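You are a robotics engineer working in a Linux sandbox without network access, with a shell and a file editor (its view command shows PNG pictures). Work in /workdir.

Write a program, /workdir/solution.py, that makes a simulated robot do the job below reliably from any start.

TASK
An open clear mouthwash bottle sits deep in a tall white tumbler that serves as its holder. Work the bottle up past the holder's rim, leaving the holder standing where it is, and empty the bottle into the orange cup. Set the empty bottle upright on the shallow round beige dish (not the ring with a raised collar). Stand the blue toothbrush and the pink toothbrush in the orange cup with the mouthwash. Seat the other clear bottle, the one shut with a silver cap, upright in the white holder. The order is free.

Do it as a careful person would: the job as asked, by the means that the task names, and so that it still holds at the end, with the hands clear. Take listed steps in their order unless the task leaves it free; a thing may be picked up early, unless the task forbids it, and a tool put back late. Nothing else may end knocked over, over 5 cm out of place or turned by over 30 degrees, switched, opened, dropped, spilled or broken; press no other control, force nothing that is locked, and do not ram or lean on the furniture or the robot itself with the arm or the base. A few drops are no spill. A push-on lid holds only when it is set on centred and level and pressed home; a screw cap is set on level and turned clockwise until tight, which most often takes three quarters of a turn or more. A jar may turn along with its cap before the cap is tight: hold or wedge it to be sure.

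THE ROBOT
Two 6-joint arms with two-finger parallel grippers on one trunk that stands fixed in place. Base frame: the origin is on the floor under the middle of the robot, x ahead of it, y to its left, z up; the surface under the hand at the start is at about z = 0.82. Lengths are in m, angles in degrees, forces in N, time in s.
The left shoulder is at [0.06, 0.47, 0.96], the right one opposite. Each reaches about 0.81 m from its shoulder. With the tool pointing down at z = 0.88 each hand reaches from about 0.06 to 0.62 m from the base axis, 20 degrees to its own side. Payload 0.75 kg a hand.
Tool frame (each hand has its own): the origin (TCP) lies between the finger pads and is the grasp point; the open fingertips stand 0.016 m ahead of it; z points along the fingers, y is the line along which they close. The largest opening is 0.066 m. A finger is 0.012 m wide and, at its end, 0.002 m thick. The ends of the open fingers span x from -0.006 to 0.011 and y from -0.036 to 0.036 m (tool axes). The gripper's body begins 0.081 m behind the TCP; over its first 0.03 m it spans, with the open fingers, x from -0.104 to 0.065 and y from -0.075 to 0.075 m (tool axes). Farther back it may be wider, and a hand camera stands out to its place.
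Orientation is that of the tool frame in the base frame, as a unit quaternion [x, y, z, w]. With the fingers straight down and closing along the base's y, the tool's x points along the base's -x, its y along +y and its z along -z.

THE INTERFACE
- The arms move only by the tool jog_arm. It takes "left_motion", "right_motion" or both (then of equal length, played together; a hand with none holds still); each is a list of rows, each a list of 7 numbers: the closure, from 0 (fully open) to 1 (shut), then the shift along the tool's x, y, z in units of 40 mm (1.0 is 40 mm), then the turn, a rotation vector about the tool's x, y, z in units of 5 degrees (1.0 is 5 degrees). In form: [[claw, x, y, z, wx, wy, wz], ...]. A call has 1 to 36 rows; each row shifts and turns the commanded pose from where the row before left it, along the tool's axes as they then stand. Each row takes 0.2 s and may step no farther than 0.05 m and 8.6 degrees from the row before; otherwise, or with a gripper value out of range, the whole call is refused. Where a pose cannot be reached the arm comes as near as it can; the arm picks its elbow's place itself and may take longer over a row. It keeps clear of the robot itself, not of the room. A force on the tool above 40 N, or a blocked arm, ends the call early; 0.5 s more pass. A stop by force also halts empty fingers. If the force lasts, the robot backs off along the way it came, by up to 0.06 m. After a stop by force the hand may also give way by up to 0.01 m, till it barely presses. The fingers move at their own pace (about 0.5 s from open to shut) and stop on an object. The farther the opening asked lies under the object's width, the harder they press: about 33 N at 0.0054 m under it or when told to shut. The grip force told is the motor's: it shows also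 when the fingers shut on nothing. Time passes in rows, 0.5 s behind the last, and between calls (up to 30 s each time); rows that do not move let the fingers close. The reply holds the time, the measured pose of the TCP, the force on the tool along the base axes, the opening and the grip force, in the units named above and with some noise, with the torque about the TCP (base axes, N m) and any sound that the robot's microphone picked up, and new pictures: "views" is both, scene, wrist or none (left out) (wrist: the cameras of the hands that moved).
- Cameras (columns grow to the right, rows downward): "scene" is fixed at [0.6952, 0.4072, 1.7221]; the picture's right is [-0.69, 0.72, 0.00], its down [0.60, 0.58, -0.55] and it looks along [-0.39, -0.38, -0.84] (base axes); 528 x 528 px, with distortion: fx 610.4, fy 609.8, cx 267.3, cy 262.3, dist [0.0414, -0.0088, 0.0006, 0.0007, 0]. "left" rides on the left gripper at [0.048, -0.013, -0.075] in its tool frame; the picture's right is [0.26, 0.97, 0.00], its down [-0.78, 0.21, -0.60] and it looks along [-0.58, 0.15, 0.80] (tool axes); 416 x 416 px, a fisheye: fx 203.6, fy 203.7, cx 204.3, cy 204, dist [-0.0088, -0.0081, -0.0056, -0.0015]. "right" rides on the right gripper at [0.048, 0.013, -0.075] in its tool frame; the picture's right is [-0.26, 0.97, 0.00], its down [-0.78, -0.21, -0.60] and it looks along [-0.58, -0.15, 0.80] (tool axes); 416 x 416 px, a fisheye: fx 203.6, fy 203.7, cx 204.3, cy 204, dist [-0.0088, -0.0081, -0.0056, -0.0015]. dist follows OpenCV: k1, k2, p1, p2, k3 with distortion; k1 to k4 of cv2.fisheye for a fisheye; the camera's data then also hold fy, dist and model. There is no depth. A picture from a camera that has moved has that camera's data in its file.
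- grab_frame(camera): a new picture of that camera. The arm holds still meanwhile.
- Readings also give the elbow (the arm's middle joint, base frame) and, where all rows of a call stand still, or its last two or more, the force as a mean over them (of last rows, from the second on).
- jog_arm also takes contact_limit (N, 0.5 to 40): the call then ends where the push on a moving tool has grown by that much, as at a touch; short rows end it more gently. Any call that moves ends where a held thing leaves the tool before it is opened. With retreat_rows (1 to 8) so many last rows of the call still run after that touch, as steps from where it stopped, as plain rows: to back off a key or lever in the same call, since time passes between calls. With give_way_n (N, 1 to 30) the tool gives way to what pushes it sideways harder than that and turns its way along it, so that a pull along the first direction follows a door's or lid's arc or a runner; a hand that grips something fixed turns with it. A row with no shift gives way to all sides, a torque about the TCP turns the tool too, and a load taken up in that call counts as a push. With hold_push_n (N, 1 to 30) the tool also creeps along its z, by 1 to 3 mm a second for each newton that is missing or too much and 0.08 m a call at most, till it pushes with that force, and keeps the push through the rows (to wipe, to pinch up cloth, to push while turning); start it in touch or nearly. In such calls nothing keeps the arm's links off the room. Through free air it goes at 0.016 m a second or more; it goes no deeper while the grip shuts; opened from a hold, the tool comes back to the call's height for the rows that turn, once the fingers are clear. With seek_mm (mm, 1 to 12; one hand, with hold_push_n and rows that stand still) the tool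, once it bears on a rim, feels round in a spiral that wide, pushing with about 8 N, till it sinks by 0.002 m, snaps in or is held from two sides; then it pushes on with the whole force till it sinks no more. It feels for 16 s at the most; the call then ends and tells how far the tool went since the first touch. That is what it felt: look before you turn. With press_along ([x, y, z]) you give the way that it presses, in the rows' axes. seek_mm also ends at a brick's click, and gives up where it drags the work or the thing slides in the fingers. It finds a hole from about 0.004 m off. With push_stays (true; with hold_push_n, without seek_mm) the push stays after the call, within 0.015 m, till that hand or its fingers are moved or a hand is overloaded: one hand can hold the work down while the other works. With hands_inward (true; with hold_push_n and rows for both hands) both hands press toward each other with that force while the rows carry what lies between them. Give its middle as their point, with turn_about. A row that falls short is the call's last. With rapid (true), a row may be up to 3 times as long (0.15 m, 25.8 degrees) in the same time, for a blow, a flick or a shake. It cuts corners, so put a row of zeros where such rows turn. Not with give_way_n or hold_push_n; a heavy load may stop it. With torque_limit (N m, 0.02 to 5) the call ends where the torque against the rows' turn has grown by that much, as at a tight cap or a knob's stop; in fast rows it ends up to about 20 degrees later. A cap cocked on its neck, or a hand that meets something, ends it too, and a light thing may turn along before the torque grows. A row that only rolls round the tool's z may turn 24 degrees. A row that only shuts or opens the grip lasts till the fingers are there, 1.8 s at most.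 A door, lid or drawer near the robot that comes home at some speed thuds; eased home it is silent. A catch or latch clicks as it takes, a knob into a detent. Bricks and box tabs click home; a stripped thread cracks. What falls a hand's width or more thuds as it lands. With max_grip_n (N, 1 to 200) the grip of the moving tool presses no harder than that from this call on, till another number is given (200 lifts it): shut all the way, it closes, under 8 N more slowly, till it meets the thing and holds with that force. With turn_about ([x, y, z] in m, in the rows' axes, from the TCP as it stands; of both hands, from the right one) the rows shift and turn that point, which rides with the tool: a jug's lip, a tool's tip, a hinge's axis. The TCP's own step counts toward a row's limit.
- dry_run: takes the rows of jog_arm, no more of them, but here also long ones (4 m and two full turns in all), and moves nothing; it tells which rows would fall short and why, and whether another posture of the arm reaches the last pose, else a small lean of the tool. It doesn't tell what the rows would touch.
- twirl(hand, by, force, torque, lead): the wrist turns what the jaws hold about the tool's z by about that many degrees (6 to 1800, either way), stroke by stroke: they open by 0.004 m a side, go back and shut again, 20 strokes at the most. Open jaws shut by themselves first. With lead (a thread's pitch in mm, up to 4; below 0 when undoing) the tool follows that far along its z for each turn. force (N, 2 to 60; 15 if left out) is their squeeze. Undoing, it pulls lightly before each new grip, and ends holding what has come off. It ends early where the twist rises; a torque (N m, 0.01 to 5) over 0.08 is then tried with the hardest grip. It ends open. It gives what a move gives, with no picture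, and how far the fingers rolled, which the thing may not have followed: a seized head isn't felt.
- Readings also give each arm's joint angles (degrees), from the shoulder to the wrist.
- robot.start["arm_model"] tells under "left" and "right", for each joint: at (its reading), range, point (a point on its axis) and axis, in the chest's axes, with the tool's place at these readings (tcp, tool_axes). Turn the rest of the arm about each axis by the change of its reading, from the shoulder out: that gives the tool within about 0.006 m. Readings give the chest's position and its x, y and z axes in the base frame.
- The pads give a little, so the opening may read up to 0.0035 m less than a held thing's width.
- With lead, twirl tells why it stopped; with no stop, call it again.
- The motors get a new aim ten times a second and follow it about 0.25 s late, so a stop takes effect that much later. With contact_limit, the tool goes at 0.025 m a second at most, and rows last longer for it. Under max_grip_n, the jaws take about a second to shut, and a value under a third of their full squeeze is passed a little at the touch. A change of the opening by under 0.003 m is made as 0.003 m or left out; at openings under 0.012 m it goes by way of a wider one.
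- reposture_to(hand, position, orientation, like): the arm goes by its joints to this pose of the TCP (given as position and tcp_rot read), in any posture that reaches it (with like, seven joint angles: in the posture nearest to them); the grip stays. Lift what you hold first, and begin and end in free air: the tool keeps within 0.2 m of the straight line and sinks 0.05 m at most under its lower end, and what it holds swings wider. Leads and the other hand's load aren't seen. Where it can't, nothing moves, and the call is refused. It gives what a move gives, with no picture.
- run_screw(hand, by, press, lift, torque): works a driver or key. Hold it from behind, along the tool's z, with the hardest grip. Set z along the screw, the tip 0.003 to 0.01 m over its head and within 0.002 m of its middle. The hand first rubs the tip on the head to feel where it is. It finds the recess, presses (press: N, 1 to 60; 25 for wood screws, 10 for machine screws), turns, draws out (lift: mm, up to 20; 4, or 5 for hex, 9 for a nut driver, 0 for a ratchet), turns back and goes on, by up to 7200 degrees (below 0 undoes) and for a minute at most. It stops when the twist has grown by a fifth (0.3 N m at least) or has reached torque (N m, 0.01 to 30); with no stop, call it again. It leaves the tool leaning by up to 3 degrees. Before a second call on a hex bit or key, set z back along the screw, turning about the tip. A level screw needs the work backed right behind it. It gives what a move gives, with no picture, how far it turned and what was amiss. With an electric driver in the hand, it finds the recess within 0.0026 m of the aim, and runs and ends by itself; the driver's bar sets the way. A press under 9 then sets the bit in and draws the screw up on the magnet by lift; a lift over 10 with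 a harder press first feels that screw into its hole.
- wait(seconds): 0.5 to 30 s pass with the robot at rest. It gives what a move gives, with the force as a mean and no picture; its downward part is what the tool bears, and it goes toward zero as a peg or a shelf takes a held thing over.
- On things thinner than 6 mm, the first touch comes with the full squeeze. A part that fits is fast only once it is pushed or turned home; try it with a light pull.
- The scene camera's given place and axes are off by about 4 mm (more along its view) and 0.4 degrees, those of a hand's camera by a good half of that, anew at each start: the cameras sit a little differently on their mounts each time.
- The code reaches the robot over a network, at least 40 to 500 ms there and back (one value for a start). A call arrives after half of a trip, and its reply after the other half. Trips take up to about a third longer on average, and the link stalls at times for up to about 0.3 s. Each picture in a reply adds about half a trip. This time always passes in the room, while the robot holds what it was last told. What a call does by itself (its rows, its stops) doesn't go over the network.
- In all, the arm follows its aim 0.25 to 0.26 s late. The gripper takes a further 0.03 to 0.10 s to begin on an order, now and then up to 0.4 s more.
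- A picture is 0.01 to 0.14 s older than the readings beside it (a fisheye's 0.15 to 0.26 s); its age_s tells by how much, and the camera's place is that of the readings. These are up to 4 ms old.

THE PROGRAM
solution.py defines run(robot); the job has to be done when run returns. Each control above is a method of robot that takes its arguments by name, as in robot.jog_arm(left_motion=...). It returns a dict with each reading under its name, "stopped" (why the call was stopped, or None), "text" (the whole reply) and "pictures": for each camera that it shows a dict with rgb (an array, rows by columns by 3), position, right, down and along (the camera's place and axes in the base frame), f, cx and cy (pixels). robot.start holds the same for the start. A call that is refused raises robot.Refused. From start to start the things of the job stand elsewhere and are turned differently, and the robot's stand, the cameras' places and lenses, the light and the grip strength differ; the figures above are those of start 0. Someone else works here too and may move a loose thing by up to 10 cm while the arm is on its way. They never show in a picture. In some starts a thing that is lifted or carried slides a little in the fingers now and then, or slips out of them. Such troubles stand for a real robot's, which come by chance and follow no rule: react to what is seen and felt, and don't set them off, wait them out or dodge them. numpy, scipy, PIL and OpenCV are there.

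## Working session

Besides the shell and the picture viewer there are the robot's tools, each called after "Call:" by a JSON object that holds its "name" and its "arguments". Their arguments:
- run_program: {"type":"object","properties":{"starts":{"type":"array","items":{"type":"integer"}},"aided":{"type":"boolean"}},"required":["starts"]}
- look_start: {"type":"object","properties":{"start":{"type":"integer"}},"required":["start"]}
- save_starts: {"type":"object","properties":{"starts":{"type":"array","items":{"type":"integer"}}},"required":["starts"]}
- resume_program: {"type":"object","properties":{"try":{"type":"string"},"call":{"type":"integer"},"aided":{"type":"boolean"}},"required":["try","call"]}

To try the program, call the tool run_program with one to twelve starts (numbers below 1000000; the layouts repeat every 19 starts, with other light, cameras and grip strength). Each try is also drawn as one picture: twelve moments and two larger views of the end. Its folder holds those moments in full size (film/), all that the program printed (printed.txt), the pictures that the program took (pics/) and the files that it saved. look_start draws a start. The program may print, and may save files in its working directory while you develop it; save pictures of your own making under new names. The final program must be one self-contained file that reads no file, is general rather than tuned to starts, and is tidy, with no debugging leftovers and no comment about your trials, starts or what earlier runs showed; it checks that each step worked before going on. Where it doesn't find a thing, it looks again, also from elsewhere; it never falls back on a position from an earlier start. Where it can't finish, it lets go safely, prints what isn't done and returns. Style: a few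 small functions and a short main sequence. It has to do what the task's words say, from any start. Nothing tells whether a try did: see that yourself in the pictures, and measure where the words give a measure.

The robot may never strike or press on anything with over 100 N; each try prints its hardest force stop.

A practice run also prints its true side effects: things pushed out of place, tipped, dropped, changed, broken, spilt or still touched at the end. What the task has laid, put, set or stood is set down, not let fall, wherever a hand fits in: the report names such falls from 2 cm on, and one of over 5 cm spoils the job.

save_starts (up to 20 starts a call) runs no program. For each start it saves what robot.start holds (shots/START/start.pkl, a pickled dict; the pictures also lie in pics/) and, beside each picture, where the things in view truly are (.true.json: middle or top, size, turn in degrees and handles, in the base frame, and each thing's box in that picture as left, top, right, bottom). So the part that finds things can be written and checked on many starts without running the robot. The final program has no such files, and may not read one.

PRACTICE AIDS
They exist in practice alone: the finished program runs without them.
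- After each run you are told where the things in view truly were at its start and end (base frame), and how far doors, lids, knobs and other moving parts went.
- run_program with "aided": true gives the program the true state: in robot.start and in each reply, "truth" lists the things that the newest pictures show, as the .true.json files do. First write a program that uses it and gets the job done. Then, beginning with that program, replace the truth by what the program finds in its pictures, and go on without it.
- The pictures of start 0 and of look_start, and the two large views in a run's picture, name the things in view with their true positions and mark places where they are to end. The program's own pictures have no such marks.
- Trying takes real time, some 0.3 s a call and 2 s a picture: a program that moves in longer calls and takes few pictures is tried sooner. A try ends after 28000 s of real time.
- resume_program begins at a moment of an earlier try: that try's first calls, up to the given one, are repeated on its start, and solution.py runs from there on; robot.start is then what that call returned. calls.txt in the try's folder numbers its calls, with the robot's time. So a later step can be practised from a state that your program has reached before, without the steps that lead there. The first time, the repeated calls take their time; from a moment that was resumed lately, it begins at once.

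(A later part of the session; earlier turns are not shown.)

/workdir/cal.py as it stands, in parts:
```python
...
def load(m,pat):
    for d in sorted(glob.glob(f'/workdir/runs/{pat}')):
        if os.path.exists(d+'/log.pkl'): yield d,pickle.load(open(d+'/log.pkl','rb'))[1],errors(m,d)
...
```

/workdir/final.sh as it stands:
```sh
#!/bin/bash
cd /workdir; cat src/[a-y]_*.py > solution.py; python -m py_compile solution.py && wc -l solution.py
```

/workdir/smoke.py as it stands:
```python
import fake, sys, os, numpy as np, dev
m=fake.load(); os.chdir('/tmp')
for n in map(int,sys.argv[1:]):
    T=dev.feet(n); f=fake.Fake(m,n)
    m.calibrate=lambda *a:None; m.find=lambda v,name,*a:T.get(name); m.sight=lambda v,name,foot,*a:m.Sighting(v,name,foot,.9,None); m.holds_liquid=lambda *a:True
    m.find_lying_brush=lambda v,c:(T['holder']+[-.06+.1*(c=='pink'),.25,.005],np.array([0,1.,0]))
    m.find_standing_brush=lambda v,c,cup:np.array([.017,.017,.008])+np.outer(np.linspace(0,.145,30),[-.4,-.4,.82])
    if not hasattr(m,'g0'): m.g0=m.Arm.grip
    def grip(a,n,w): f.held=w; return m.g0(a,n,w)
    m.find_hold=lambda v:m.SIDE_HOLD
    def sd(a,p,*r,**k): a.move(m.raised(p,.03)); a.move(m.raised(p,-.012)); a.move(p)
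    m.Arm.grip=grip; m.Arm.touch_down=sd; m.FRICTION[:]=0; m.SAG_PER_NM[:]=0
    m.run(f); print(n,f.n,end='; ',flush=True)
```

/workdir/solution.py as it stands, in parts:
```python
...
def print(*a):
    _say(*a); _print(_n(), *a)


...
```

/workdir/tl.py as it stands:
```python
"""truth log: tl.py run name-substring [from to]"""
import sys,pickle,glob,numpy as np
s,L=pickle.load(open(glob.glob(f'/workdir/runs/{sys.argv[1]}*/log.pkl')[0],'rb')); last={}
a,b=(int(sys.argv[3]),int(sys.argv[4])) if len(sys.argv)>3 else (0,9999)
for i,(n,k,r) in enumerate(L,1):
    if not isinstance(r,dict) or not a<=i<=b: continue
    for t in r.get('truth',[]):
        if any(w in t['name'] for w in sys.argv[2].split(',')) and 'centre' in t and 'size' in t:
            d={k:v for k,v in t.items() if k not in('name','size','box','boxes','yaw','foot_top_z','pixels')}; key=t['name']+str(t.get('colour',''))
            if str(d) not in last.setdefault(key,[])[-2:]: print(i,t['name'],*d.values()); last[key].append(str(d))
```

Call:
{"name": "run_program", "arguments": {"starts": [315,218,229,540,543,526,536,505,217], "aided": true}}

```text
start 315: the program ran to its end; ended at 376 s after 203 calls; force stops 0; side effects: none; picture: runs/033_start315/film.png
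truly, at the start (base frame, m): mouthwash bottle middle [0.32, -0.12, 0.894], turned 90.0 degrees; bleed cup middle [0.342, 0.021, 0.865], turned 34.0 degrees; soil pipe dust cap middle [0.306, -0.26, 0.828], turned -4.0 degrees; toothbrush middle [0.264, 0.207, 0.825], turned 162.0 degrees; bleed cup top [0.342, 0.021, 0.824], turned 34.0 degrees; toothbrush middle [0.364, 0.207, 0.825], turned 161.0 degrees; face toner bottle middle [0.348, -0.374, 0.881], turned 152.0 degrees; toothbrush tumbler middle [0.32, -0.12, 0.869], turned 90.0 degrees; lid middle [0.348, -0.374, 0.938], turned 152.0 degrees; screwdriver switch middle [0.523, -0.21, 0.862], slid to 0.0 (shut 0.0, open 0.014); flush valve flapper middle [0.515, -0.023, 0.835], turned 120.0 degrees; toilet floor flange middle [0.535, 0.15, 0.84], turned 90.0 degrees; cordless screwdriver middle [0.521, -0.28, 0.837], turned 90.0 degrees
truly, at the end (base frame, m): mouthwash bottle middle [0.307, -0.266, 0.893], turned 174.0 degrees; bleed cup middle [0.343, 0.019, 0.865], turned 34.0 degrees; soil pipe dust cap middle [0.307, -0.259, 0.828], turned -4.0 degrees; toothbrush middle [0.327, 0.006, 0.888], turned -81.0 degrees; bleed cup top [0.343, 0.019, 0.824], turned 34.0 degrees; toothbrush middle [0.338, -0.001, 0.89], turned -90.0 degrees; face toner bottle middle [0.321, -0.119, 0.886], turned -174.0 degrees; tumbler top [0.32, -0.119, 0.825], turned 90.0 degrees; lid middle [0.42, -0.39, 0.828], turned 90.0 degrees; detail scrubbing brush middle [0.501, -0.53, 0.827], turned 95.0 degrees; new tap cartridge middle [0.58, -0.51, 0.848], turned 90.0 degrees; battery pack middle [0.53, 0.3, 0.851], turned 90.0 degrees; hose clip band middle [0.619, -0.42, 0.847], slid to 0.0 (shut -0.037, open 0.037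); cistern fill nozzle middle [0.56, -0.62, 0.841], turned 90.0 degrees; battery pack middle [0.62, 0.35, 0.851], turned 90.0 degrees; clipped hose coupling middle [0.646, -0.42, 0.841], turned -90.0 degrees
truly, parts that move: screwdriver switch slides from 0 (shut) to 14 (open) mm: 0 at the start, 0 to 0 on the way, 0 at the end; hose clip band slides from -37 (shut) to 37 (open) mm: 0 at the start, 0 to 0 on the way, 0 at the end; moisture meter switch slides from 0 (shut) to 14 (open) mm: 0 at the start, 0 to 0 on the way, 0 at the end; silicone dispenser plunger slides from 0 (shut) to 16 (open) mm: -0 at the start, -0 to -0 on the way, -0 at the end
29 Trouble: a hand's camera shows too little of the things.
119 refused reposture_to it found no way there; nothing moved

start 218: the program ran to its end; ended at 455 s after 232 calls; force stops 0; side effects: none; picture: runs/033_start218/film.png
truly, at the start (base frame, m): mouthwash bottle middle [0.32, -0.07, 0.894], turned 90.0 degrees; bleed cup middle [0.308, 0.086, 0.865], turned 147.0 degrees; soil pipe dust cap middle [0.402, -0.221, 0.828], turned 44.0 degrees; toothbrush middle [0.264, 0.256, 0.825], turned 162.0 degrees; bleed cup top [0.308, 0.086, 0.824], turned 147.0 degrees; toothbrush middle [0.364, 0.256, 0.825], turned 161.0 degrees; face toner bottle middle [0.271, -0.276, 0.881], turned -76.0 degrees; tumbler top [0.32, -0.07, 0.825], turned 90.0 degrees; lid middle [0.271, -0.276, 0.938], turned -76.0 degrees; toothbrush tumbler middle [0.32, -0.07, 0.869], turned 90.0 degrees; screwdriver switch middle [0.523, -0.161, 0.862], slid to 0.0 (shut 0.0, open 0.014); flush valve flapper middle [0.515, 0.027, 0.835], turned 120.0 degrees; cordless screwdriver middle [0.521,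 -0.23, 0.837], turned 90.0 degrees; toilet floor flange middle [0.535, 0.2, 0.84], turned 90.0 degrees; lid middle [0.42, -0.34, 0.828], turned 90.0 degrees
truly, at the end (base frame, m): mouthwash bottle middle [0.406, -0.222, 0.893], turned 159.0 degrees; bleed cup middle [0.308, 0.086, 0.865], turned 147.0 degrees; soil pipe dust cap middle [0.403, -0.221, 0.828], turned 44.0 degrees; toothbrush middle [0.294, 0.069, 0.888], turned -34.0 degrees; toothbrush middle [0.33, 0.083, 0.89], turned 14.0 degrees; face toner bottle middle [0.322, -0.071, 0.886], turned -61.0 degrees; tumbler top [0.321, -0.07, 0.825], turned 90.0 degrees; detail scrubbing brush middle [0.501, -0.48, 0.827], turned 95.0 degrees; battery pack middle [0.53, 0.35, 0.851], turned 90.0 degrees; lid middle [0.42, -0.34, 0.828], turned 90.0 degrees; new tap cartridge middle [0.58, -0.46, 0.848], turned 90.0 degrees; cistern fill nozzle middle [0.56, -0.57, 0.841], turned 90.0 degrees; battery pack middle [0.62, 0.4, 0.851], turned 90.0 degrees; hose clip band middle [0.618, -0.37, 0.847], slid to 0.0 (shut -0.037, open 0.037); battery pack middle [0.62, 0.3, 0.851], turned 90.0 degrees; shower rose middle [0.56, -0.655, 0.84], turned 90.0 degrees
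truly, parts that move: screwdriver switch slides from 0 (shut) to 14 (open) mm: 0 at the start, 0 to 0 on the way, 0 at the end; hose clip band slides from -37 (shut) to 37 (open) mm: 0 at the start, 0 to 0 on the way, 0 at the end; moisture meter switch slides from 0 (shut) to 14 (open) mm: 0 at the start, 0 to 0 on the way, 0 at the end; silicone dispenser plunger slides from 0 (shut) to 16 (open) mm: -0 at the start, -0 to -0 on the way, -0 at the end
100 refused reposture_to it found no way there; nothing moved
130 Trouble: the blue toothbrush is not where it should be.
216 refused reposture_to it found no way there; nothing moved

start 229: the program ran to its end; ended at 416 s after 227 calls; force stops 0; side effects: none; picture: runs/033_start229/film.png
truly, at the start (base frame, m): mouthwash bottle middle [0.32, -0.02, 0.894], turned 90.0 degrees; bleed cup middle [0.33, 0.096, 0.865], turned 154.0 degrees; soil pipe dust cap middle [0.42, -0.076, 0.828], turned -1.0 degrees; toothbrush middle [0.264, 0.306, 0.825], turned 162.0 degrees; bleed cup top [0.33, 0.096, 0.824], turned 154.0 degrees; toothbrush middle [0.364, 0.306, 0.825], turned 161.0 degrees; face toner bottle middle [0.268, -0.247, 0.881], turned -126.0 degrees; tumbler top [0.32, -0.02, 0.825], turned 90.0 degrees; lid middle [0.268, -0.247, 0.938], turned -126.0 degrees; toothbrush tumbler middle [0.32, -0.02, 0.869], turned 90.0 degrees; screwdriver switch middle [0.523, -0.111, 0.862], slid to 0.0 (shut 0.0, open 0.014); cordless screwdriver middle [0.521, -0.18, 0.837], turned 90.0 degrees; lid middle [0.42, -0.29, 0.828], turned 90.0 degrees; flush valve flapper middle [0.515, 0.077, 0.835], turned 120.0 degrees; toilet floor flange middle [0.535, 0.25, 0.84], turned 90.0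 degrees
truly, at the end (base frame, m): mouthwash bottle middle [0.424, -0.075, 0.893], turned 116.0 degrees; bleed cup middle [0.334, 0.088, 0.865], turned 160.0 degrees; soil pipe dust cap middle [0.42, -0.076, 0.828], turned -1.0 degrees; toothbrush middle [0.323, 0.066, 0.889], turned -54.0 degrees; toothbrush middle [0.342, 0.07, 0.889], turned -46.0 degrees; face toner bottle middle [0.319, -0.018, 0.886], turned -113.0 degrees; tumbler top [0.319, -0.019, 0.825], turned 90.0 degrees; battery pack middle [0.53, 0.4, 0.851], turned 90.0 degrees; detail scrubbing brush middle [0.501, -0.43, 0.827], turned 95.0 degrees; cistern fill nozzle middle [0.56, -0.52, 0.841], turned 90.0 degrees; new tap cartridge middle [0.58, -0.41, 0.848], turned 90.0 degrees; battery pack middle [0.62, 0.45, 0.851], turned 90.0 degrees; lid middle [0.42, -0.29, 0.828], turned 90.0 degrees; shower rose middle [0.56, -0.605, 0.84], turned 90.0 degrees; battery pack middle [0.62, 0.35, 0.851], turned 90.0 degrees; hose clip band middle [0.618, -0.32, 0.847], slid to 0.0 (shut -0.037, open 0.037)
truly, parts that move: screwdriver switch slides from 0 (shut) to 14 (open) mm: 0 at the start, 0 to 0 on the way, 0 at the end; hose clip band slides from -37 (shut) to 37 (open) mm: 0 at the start, 0 to 0 on the way, 0 at the end; moisture meter switch slides from 0 (shut) to 14 (open) mm: 0 at the start, 0 to 0 on the way, 0 at the end; silicone dispenser plunger slides from 0 (shut) to 16 (open) mm: -0 at the start, -0 to -0 on the way, -0 at the end
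101 refused reposture_to it found no way there; nothing moved
104 refused reposture_to it found no way there; nothing moved
132 Trouble: the blue toothbrush is not where it should be.

start 540: the program ran to its end; ended at 467 s after 245 calls; force stops 0; side effects: none; picture: runs/033_start540/film.png
truly, at the start (base frame, m): mouthwash bottle middle [0.32, -0.02, 0.894], turned 90.0 degrees; bleed cup middle [0.274, 0.1, 0.865], turned -108.0 degrees; soil pipe dust cap middle [0.408, -0.183, 0.828], turned -20.0 degrees; toothbrush middle [0.264, 0.306, 0.825], turned 162.0 degrees; bleed cup top [0.274, 0.1, 0.824], turned -108.0 degrees; toothbrush middle [0.364, 0.306, 0.825], turned 161.0 degrees; face toner bottle middle [0.238, -0.263, 0.881], turned 152.0 degrees; tumbler top [0.32, -0.02, 0.825], turned 90.0 degrees; lid middle [0.238, -0.263, 0.938], turned 152.0 degrees; toothbrush tumbler middle [0.32, -0.02, 0.869], turned 90.0 degrees; detail scrubbing brush middle [0.501, -0.43, 0.827], turned 95.0 degrees; lid middle [0.42, -0.29, 0.828], turned 90.0 degrees; cistern fill nozzle middle [0.56, -0.52, 0.841], turned 90.0 degrees; flush valve flapper middle [0.515, 0.077, 0.835], turned 120.0 degrees; new tap cartridge middle [0.58, -0.41, 0.848], turned 90.0 degrees; shower rose middle [0.56, -0.605, 0.84], turned 90.0 degrees
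truly, at the end (base frame, m): mouthwash bottle middle [0.413, -0.181, 0.893], turned 171.0 degrees; bleed cup middle [0.274, 0.099, 0.865], turned -108.0 degrees; soil pipe dust cap middle [0.409, -0.182, 0.828], turned -20.0 degrees; toothbrush middle [0.257, 0.086, 0.888], turned -58.0 degrees; bleed cup top [0.274, 0.099, 0.824], turned -108.0 degrees; toothbrush middle [0.265, 0.08, 0.888], turned -60.0 degrees; face toner bottle middle [0.321, -0.017, 0.886], turned 163.0 degrees; tumbler top [0.32, -0.018, 0.825], turned 90.0 degrees; battery pack middle [0.53, 0.4, 0.851], turned 90.0 degrees; detail scrubbing brush middle [0.501, -0.43, 0.827], turned 95.0 degrees; cistern fill nozzle middle [0.56, -0.52, 0.841], turned 90.0 degrees; new tap cartridge middle [0.58, -0.41, 0.848], turned 90.0 degrees; battery pack middle [0.62, 0.45, 0.851], turned 90.0 degrees; lid middle [0.42, -0.29, 0.828], turned 90.0 degrees; battery pack middle [0.62, 0.35, 0.851], turned 90.0 degrees; shower rose middle [0.56, -0.605, 0.84], turned 90.0 degrees
truly, parts that move: hose clip band slides from -37 (shut) to 37 (open) mm: 0 at the start, 0 to 0 on the way, 0 at the end; moisture meter switch slides from 0 (shut) to 14 (open) mm: 0 at the start, 0 to 0 on the way, 0 at the end; screwdriver switch slides from 0 (shut) to 14 (open) mm: 0 at the start, 0 to 0 on the way, 0 at the end
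84 Trouble: the right arm was stopped: stopped in row 10 (right hand): the held thing left the tool; the commanded pose is now the measured one.
162 refused reposture_to it found no way there; nothing moved

start 543: the program ran to its end; ended at 319 s after 184 calls; force stops 0; side effects: none; picture: runs/033_start543/film.png
truly, at the start (base frame, m): mouthwash bottle middle [0.32, -0.12, 0.894], turned 90.0 degrees; bleed cup middle [0.342, 0.021, 0.865], turned 34.0 degrees; soil pipe dust cap middle [0.306, -0.26, 0.828], turned -4.0 degrees; toothbrush middle [0.264, 0.206, 0.825], turned 162.0 degrees; bleed cup top [0.342, 0.021, 0.824], turned 34.0 degrees; toothbrush middle [0.364, 0.206, 0.825], turned 161.0 degrees; face toner bottle middle [0.348, -0.374, 0.881], turned 152.0 degrees; tumbler top [0.32, -0.12, 0.825], turned 90.0 degrees; lid middle [0.348, -0.374, 0.938], turned 152.0 degrees; toothbrush tumbler middle [0.32, -0.12, 0.869], turned 90.0 degrees; sponge middle [0.37, 0.65, 0.836]; screwdriver switch middle [0.523, -0.211, 0.862], slid to 0.0 (shut 0.0, open 0.014); sealant pot middle [0.52, 0.43, 0.84], turned 90.0 degrees; damp timber batten middle [0.505, 0.56, 0.832], turned 90.0 degrees; lid middle [0.42, -0.39, 0.828], turned 90.0 degrees; cordless screwdriver middle [0.521, -0.28, 0.837], turned 90.0 degrees
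truly, at the end (base frame, m): mouthwash bottle middle [0.306, -0.261, 0.893], turned 179.0 degrees; bleed cup middle [0.337, 0.014, 0.865], turned 27.0 degrees; soil pipe dust cap middle [0.307, -0.259, 0.828], turned -4.0 degrees; toothbrush middle [0.322, -0.001, 0.888], turned -72.0 degrees; toothbrush middle [0.333, -0.007, 0.888], turned -59.0 degrees; face toner bottle middle [0.319, -0.121, 0.886], turned -174.0 degrees; tumbler top [0.318, -0.12, 0.825], turned 90.0 degrees; lid middle [0.42, -0.39, 0.828], turned 90.0 degrees; sealant pot middle [0.52, 0.43, 0.84], turned 90.0 degrees; detail scrubbing brush middle [0.501, -0.53, 0.827], turned 95.0 degrees; damp timber batten middle [0.505, 0.56, 0.832], turned 90.0 degrees; new tap cartridge middle [0.58, -0.51, 0.848], turned 90.0 degrees; battery pack middle [0.53, 0.3, 0.851], turned 90.0 degrees; sponge middle [0.37, 0.65, 0.836]; moisture meter middle [0.6, 0.529, 0.834], turned -100.0 degrees; hose clip band middle [0.618, -0.42, 0.847], slid to 0.0 (shut -0.037, open 0.037)
truly, parts that move: screwdriver switch slides from 0 (shut) to 14 (open) mm: 0 at the start, 0 to 0 on the way, 0 at the end; silicone dispenser plunger slides from 0 (shut) to 16 (open) mm: -0 at the start, -0 to -0 on the way, -0 at the end; hose clip band slides from -37 (shut) to 37 (open) mm: 0 at the start, 0 to 0 on the way, 0 at the end; moisture meter switch slides from 0 (shut) to 14 (open) mm: 0 at the start, 0 to 0 on the way, 0 at the end
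101 refused reposture_to it found no way there; nothing moved

start 526: the program ran to its end; ended at 320 s after 184 calls; force stops 0; side effects: none; picture: runs/033_start526/film.png
truly, at the start (base frame, m): mouthwash bottle middle [0.37, -0.07, 0.894], turned 90.0 degrees; bleed cup middle [0.437, 0.083, 0.865], turned -6.0 degrees; soil pipe dust cap middle [0.352, -0.181, 0.828], turned -85.0 degrees; toothbrush middle [0.314, 0.256, 0.825], turned 162.0 degrees; toothbrush middle [0.414, 0.256, 0.825], turned 161.0 degrees; face toner bottle middle [0.27, -0.296, 0.881], turned 84.0 degrees; tumbler top [0.37, -0.07, 0.825], turned 90.0 degrees; lid middle [0.27, -0.296, 0.938], turned 84.0 degrees; toothbrush tumbler middle [0.37, -0.07, 0.869], turned 90.0 degrees; screwdriver switch middle [0.573, -0.161, 0.862], slid to 0.0 (shut 0.0, open 0.014); lid middle [0.47, -0.34, 0.828], turned 90.0 degrees; flush valve flapper middle [0.565, 0.027, 0.835], turned 120.0 degrees
truly, at the end (base frame, m): mouthwash bottle middle [0.353, -0.18, 0.893], turned -176.0 degrees; bleed cup middle [0.438, 0.079, 0.865], turned -6.0 degrees; soil pipe dust cap middle [0.353, -0.18, 0.828], turned -85.0 degrees; toothbrush middle [0.426, 0.061, 0.889], turned -71.0 degrees; toothbrush middle [0.44, 0.058, 0.888], turned -42.0 degrees; face toner bottle middle [0.375, -0.068, 0.886], turned 96.0 degrees; tumbler top [0.374, -0.068, 0.825], turned 90.0 degrees; sealant pot middle [0.57, 0.48, 0.84], turned 90.0 degrees; detail scrubbing brush middle [0.551, -0.48, 0.827], turned 95.0 degrees; battery pack middle [0.58, 0.35, 0.851], turned 90.0 degrees; lid middle [0.47, -0.34, 0.828], turned 90.0 degrees; new tap cartridge middle [0.63, -0.46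, 0.848], turned 90.0 degrees; cistern fill nozzle middle [0.61, -0.57, 0.841], turned 90.0 degrees; battery pack middle [0.67, 0.4, 0.851], turned 90.0 degrees; moisture meter middle [0.65, 0.579, 0.834], turned -100.0 degrees; hose clip band middle [0.668, -0.37, 0.847], slid to 0.0 (shut -0.037, open 0.037)
truly, parts that move: screwdriver switch slides from 0 (shut) to 14 (open) mm: 0 at the start, 0 to 0 on the way, 0 at the end; hose clip band slides from -37 (shut) to 37 (open) mm: 0 at the start, 0 to 0 on the way, 0 at the end; moisture meter switch slides from 0 (shut) to 14 (open) mm: 0 at the start, 0 to 0 on the way, 0 at the end
102 refused reposture_to it found no way there; nothing moved

start 536: the program ran to its end; ended at 347 s after 188 calls; force stops 0; side effects: none; picture: runs/033_start536/film.png
truly, at the start (base frame, m): mouthwash bottle middle [0.32, -0.07, 0.894], turned 90.0 degrees; bleed cup middle [0.313, 0.043, 0.865], turned -162.0 degrees; soil pipe dust cap middle [0.403, -0.236, 0.828], turned 64.0 degrees; toothbrush middle [0.264, 0.256, 0.825], turned 162.0 degrees; bleed cup top [0.313, 0.043, 0.824], turned -162.0 degrees; toothbrush middle [0.364, 0.256, 0.825], turned 161.0 degrees; face toner bottle middle [0.278, -0.157, 0.881], turned -23.0 degrees; tumbler top [0.32, -0.07, 0.825], turned 90.0 degrees; lid middle [0.278, -0.157, 0.938], turned -23.0 degrees; toothbrush tumbler middle [0.32, -0.07, 0.869], turned 90.0 degrees; screwdriver switch middle [0.523, -0.161, 0.862], slid to 0.0 (shut 0.0, open 0.014); cordless screwdriver middle [0.521, -0.23, 0.837], turned 90.0 degrees; flush valve flapper middle [0.515, 0.027, 0.835], turned 120.0 degrees; toilet floor flange middle [0.535, 0.2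, 0.84], turned 90.0 degrees; lid middle [0.42, -0.34, 0.828], turned 90.0 degrees
truly, at the end (base frame, m): mouthwash bottle middle [0.408, -0.236, 0.893], turned 167.0 degrees; bleed cup middle [0.313, 0.041, 0.865], turned -160.0 degrees; soil pipe dust cap middle [0.404, -0.236, 0.828], turned 64.0 degrees; toothbrush middle [0.296, 0.028, 0.888], turned -82.0 degrees; bleed cup top [0.313, 0.041, 0.824], turned -160.0 degrees; toothbrush middle [0.307, 0.02, 0.89], turned -95.0 degrees; face toner bottle middle [0.322, -0.068, 0.886], turned -21.0 degrees; tumbler top [0.321, -0.069, 0.825], turned 90.0 degrees; sealant pot middle [0.52, 0.48, 0.84], turned 90.0 degrees; detail scrubbing brush middle [0.501, -0.48, 0.827], turned 95.0 degrees; battery pack middle [0.53, 0.35, 0.851], turned 90.0 degrees; lid middle [0.42, -0.34, 0.828], turned 90.0 degrees; new tap cartridge middle [0.58, -0.46, 0.848], turned 90.0 degrees; moisture meter switch middle [0.593, 0.541, 0.854], slid to 0.0 (shut 0.0, open 0.014); damp timber batten middle [0.505, 0.61, 0.832], turned 90.0 degrees; cistern fill nozzle middle [0.56, -0.57, 0.841], turned 90.0 degrees
truly, parts that move: screwdriver switch slides from 0 (shut) to 14 (open) mm: 0 at the start, 0 to 0 on the way, 0 at the end; moisture meter switch slides from 0 (shut) to 14 (open) mm: 0 at the start, 0 to 0 on the way, 0 at the end; hose clip band slides from -37 (shut) to 37 (open) mm: 0 at the start, 0 to 0 on the way, 0 at the end; silicone dispenser plunger slides from 0 (shut) to 16 (open) mm: -0 at the start, -0 to -0 on the way, -0 at the end
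101 refused reposture_to it found no way there; nothing moved

start 505: the program ran to its end; ended at 477 s after 265 calls; force stops 0; side effects: none; picture: runs/033_start505/film.png
truly, at the start (base frame, m): mouthwash bottle middle [0.32, -0.12, 0.894], turned 90.0 degrees; bleed cup middle [0.342, 0.021, 0.865], turned 34.0 degrees; soil pipe dust cap middle [0.306, -0.26, 0.828], turned -4.0 degrees; toothbrush middle [0.264, 0.206, 0.825], turned 162.0 degrees; bleed cup top [0.342, 0.021, 0.824], turned 34.0 degrees; toothbrush middle [0.364, 0.206, 0.825], turned 161.0 degrees; face toner bottle middle [0.348, -0.374, 0.881], turned 152.0 degrees; tumbler top [0.32, -0.12, 0.825], turned 90.0 degrees; lid middle [0.348, -0.374, 0.938], turned 152.0 degrees; toothbrush tumbler middle [0.32, -0.12, 0.869], turned 90.0 degrees; screwdriver switch middle [0.523, -0.211, 0.862], slid to 0.0 (shut 0.0, open 0.014); sponge middle [0.37, 0.65, 0.836]; sealant pot middle [0.52, 0.43, 0.84], turned 90.0 degrees; damp timber batten middle [0.505, 0.56, 0.832], turned 90.0 degrees; cordless screwdriver middle [0.521, -0.28, 0.837], turned 90.0 degrees; lid middle [0.42, -0.39, 0.828], turned 90.0 degrees
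truly, at the end (base frame, m): mouthwash bottle middle [0.308, -0.266, 0.893], turned 175.0 degrees; bleed cup middle [0.34, 0.016, 0.865], turned 33.0 degrees; soil pipe dust cap middle [0.307, -0.259, 0.828], turned -4.0 degrees; toothbrush middle [0.325, 0.001, 0.889], turned -93.0 degrees; toothbrush middle [0.338, -0.005, 0.89], turned -87.0 degrees; face toner bottle middle [0.32, -0.118, 0.886], turned -174.0 degrees; tumbler top [0.319, -0.119, 0.825], turned 90.0 degrees; lid middle [0.42, -0.39, 0.828], turned 90.0 degrees; sealant pot middle [0.52, 0.43, 0.84], turned 90.0 degrees; detail scrubbing brush middle [0.501, -0.53, 0.827], turned 95.0 degrees; damp timber batten middle [0.505, 0.56, 0.832], turned 90.0 degrees; new tap cartridge middle [0.58, -0.51, 0.848], turned 90.0 degrees; battery pack middle [0.53, 0.3, 0.851], turned 90.0 degrees; sponge middle [0.37, 0.65, 0.836]; moisture meter middle [0.6, 0.529, 0.834], turned -100.0 degrees; hose clip band middle [0.618, -0.42, 0.847], slid to 0.0 (shut -0.037, open 0.037)
truly, parts that move: screwdriver switch slides from 0 (shut) to 14 (open) mm: 0 at the start, 0 to 0 on the way, 0 at the end; silicone dispenser plunger slides from 0 (shut) to 16 (open) mm: -0 at the start, -0 to -0 on the way, -0 at the end; hose clip band slides from -37 (shut) to 37 (open) mm: 0 at the start, 0 to 0 on the way, 0 at the end; moisture meter switch slides from 0 (shut) to 14 (open) mm: 0 at the start, 0 to 0 on the way, 0 at the end
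37 Trouble: the right arm was stopped: stopped in row 6 (right hand): the held thing left the tool; the commanded pose is now the measured one.
77 Trouble: the right arm was stopped: stopped in row 5 (right hand): the held thing left the tool; the commanded pose is now the measured one.
182 refused reposture_to it found no way there; nothing moved

start 217: the program ran to its end; ended at 332 s after 185 calls; force stops 0; side effects: none; picture: runs/033_start217/film.png
truly, at the start (base frame, m): mouthwash bottle middle [0.32, -0.02, 0.894], turned 90.0 degrees; bleed cup middle [0.274, 0.1, 0.865], turned -108.0 degrees; soil pipe dust cap middle [0.408, -0.183, 0.828], turned -20.0 degrees; toothbrush middle [0.264, 0.306, 0.825], turned 162.0 degrees; bleed cup top [0.274, 0.1, 0.824], turned -108.0 degrees; toothbrush middle [0.364, 0.306, 0.825], turned 161.0 degrees; face toner bottle middle [0.238, -0.263, 0.881], turned 152.0 degrees; tumbler top [0.32, -0.02, 0.825], turned 90.0 degrees; lid middle [0.238, -0.263, 0.938], turned 152.0 degrees; toothbrush tumbler middle [0.32, -0.02, 0.869], turned 90.0 degrees; detail scrubbing brush middle [0.501, -0.43, 0.827], turned 95.0 degrees; lid middle [0.42, -0.29, 0.828], turned 90.0 degrees; cistern fill nozzle middle [0.56, -0.52, 0.841], turned 90.0 degrees; flush valve flapper middle [0.515, 0.077, 0.835], turned 120.0 degrees; new tap cartridge middle [0.58, -0.41, 0.848], turned 90.0 degrees; shower rose middle [0.56, -0.605, 0.84], turned 90.0 degrees
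truly, at the end (base frame, m): mouthwash bottle middle [0.409, -0.181, 0.893], turned 156.0 degrees; bleed cup middle [0.278, 0.097, 0.865], turned -105.0 degrees; soil pipe dust cap middle [0.409, -0.183, 0.828], turned -20.0 degrees; toothbrush middle [0.264, 0.081, 0.888], turned -68.0 degrees; toothbrush middle [0.299, 0.089, 0.889], turned 22.0 degrees; face toner bottle middle [0.32, -0.021, 0.886], turned 163.0 degrees; tumbler top [0.32, -0.02, 0.825], turned 90.0 degrees; battery pack middle [0.53, 0.4, 0.851], turned 90.0 degrees; sealant pot middle [0.52, 0.53, 0.84], turned 90.0 degrees; detail scrubbing brush middle [0.501, -0.43, 0.827], turned 95.0 degrees; cistern fill nozzle middle [0.56, -0.52, 0.841], turned 90.0 degrees; battery pack middle [0.62, 0.45, 0.851], turned 90.0 degrees; new tap cartridge middle [0.58, -0.41, 0.848], turned 90.0 degrees; moisture meter switch middle [0.593, 0.591, 0.854], slid to 0.0 (shut 0.0, open 0.014); lid middle [0.42, -0.29, 0.828], turned 90.0 degrees; damp timber batten middle [0.505, 0.66, 0.832], turned 90.0 degrees
truly, parts that move: moisture meter switch slides from 0 (shut) to 14 (open) mm: 0 at the start, 0 to 0 on the way, 0 at the end; hose clip band slides from -37 (shut) to 37 (open) mm: 0 at the start, 0 to 0 on the way, 0 at the end; screwdriver switch slides from 0 (shut) to 14 (open) mm: 0 at the start, 0 to 0 on the way, 0 at the end
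99 refused reposture_to it found no way there; nothing moved
169 refused reposture_to it found no way there; nothing moved
```

```bash
cd /workdir && echo 540 && python tl.py 033_start540 mouthwash 80 90 && echo 505 && python tl.py 033_start505 "mouthwash" 34 42 && python tl.py 033_start505 "toner" 73 82; python - <<'E'
import pickle
for run,calls in(('540',(83,84,85)),('505',(36,37,38,76,77,78))):
    s,L=pickle.load(open(f'/workdir/runs/033_start{run}/log.pkl','rb'))
    for i in calls:
        r=L[i-1][2]; print(run,i,r['right_position'],r['right_width'],[l for l in r['text'].split('\n') if 'thud' in l or 'sound' in l or 'heard' in l])
E
./final.sh; awk 'length>120' solution.py; grep -n -i "pickle\|open(\|truth\|debug\|trial\|start [0-9]" solution.py; grep -n "#" solution.py | grep -v "# ----" | cut -c1-170; python smoke.py 2 9; cp solution.py final_v2.py
```

```text
540
80 mouthwash bottle [0.411, -0.18, 0.893] 0
83 mouthwash bottle [0.411, -0.177, 0.893] 0
84 mouthwash bottle [0.418, -0.181, 0.893] 0
505
34 mouthwash bottle [0.32, -0.12, 0.894] 0
36 mouthwash bottle [0.32, -0.119, 0.894] 1
37 mouthwash bottle [0.32, -0.119, 0.894] 0
73 face toner bottle [0.348, -0.374, 0.881] 0
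540 83 [0.4157, -0.1955, 0.897] 0.0456 []
540 84 [0.415, -0.1938, 1.0221] 0.0 []
540 85 [0.415, -0.1939, 1.022] 0.0 []
505 36 [0.3245, -0.126, 0.966] 0.0224 []
505 37 [0.3244, -0.1265, 0.9948] 0.0 []
505 38 [0.3243, -0.1266, 0.9947] 0.0 []
505 76 [0.3251, -0.1252, 0.9663] 0.022 []
505 77 [0.3237, -0.1269, 0.9939] 0.0 []
505 78 [0.3237, -0.127, 0.9938] 0.0 []
1281 solution.py
442:        trial = dict(zip(ERROR_SIZE, parts))
444:        poses = {view: view.pose(trial[view.camera]) for view in {s.view for s in sightings}}
446:                              + [3 * misfit(view, edges, view.mount(trial[view.camera])) for view, edges in fingers])
149:# Round things: their parts as (colour channel, profile of radius and height above the foot).
150:# A profile of one point is a ring; with a negative radius it is the edge of a hole.
160:SHOWS = {"bottle": 0.72}  # the share of a clear thing's outline that can show at all
161:# A toothbrush's end, shoulders and tip: how far along and across it they lie, and how its colour drops there.
163:# Corners of an open finger's outline near its tip, and the hand cameras' mounts (tool frame).
168:# Likely size of a camera's errors: shift (m), turn (rad) and its arm's joint offsets (degrees).
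173:SEEN, FAINT = 0.55, 0.35  # the share of a thing's outline that has to show; the same where it is expected
177:Hold = namedtuple("Hold", "pitch foot")  # the hand's pitch with the bottle upright; its foot in the tool frame
514:    enough = 0.62 if colour == "pink" else 0.4  # the filled cup itself looks a little pink
520:FRICTION = np.array([0.12, 0.45, 0.33, 0.2, 0.28, 0.15])  # how far an unloaded joint trails its aim
718:# The gripper's rail, its two camera housings, the wrist and the open fingers (tool frame).
725:PINCH = np.array([0.004, 0.0, 0.009])  # where the fingertips hold a small thing
726:BULK = {"cup": (0.04, 0.09), "holder": (0.037, 0.098), "dish": (0.05, 0.017),  # radius and height
729:# The open bottle: how it is held from the side for pouring; its mouth and its skin, from its foot.
866:BRUSH_PITCH, BRUSH_GRIP = 65, 0.088  # how the hand leans over a brush; grip's distance from its end
894:# Looks over the table, as (x and y looked at, distance, pitch, swing, roll).
1037:        if not worked(partial(look_from, bench, pose, guide)):  # the cap may mirror the table's colour
1042:    if not arm.grip(name, GRIP_WIDTH[name]):  # the fingertips may have caught the shoulder
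1116:            if k < 3:  # nothing flows yet
2 157; 9 156; 
```

```bash
cd /workdir && wc -l solution.py && cmp solution.py final_v2.py && echo same && ls
```

```text
1281 solution.py
same
__pycache__
ana1.py
bset.pkl
bset.py
build.sh
cal.py
core.py
dev.py
fake.py
final.sh
final_v1.py
final_v2.py
fitfinger.py
fitshape.py
geo.py
grip.py
kin.py
lg.py
mont.py
oset.py
p_level.py
p_tour.py
pics
picviews.py
plan0.py
pourcheck.py
pv.py
replay.py
runs
shots
show.py
slides.py
smoke.py
solution.py
src
src_v1
src_v3
src_v4
src_v5
src_v6
sset.pkl
sset.py
start0
t1.py
t10.py
t11.py
t12.py
t13.py
t14.py
t15.py
t16.py
t17.py
t18.py
t19.py
t2.py
t20.py
t21.py
t22.py
t23.py
t24.py
t25.py
t26.py
t27.py
t28.py
t29.py
t3.py
t30.py
t4.py
t40.py
t41.py
t42.py
t43.py
t44.py
t45.py
t46.py
t47.py
t48.py
t49.py
t5.py
t50.py
t51.py
t52.py
t53.py
t54.py
t6.py
t7.py
t8.py
t9.py
tl.py
truth.py
v
vis0.py
```

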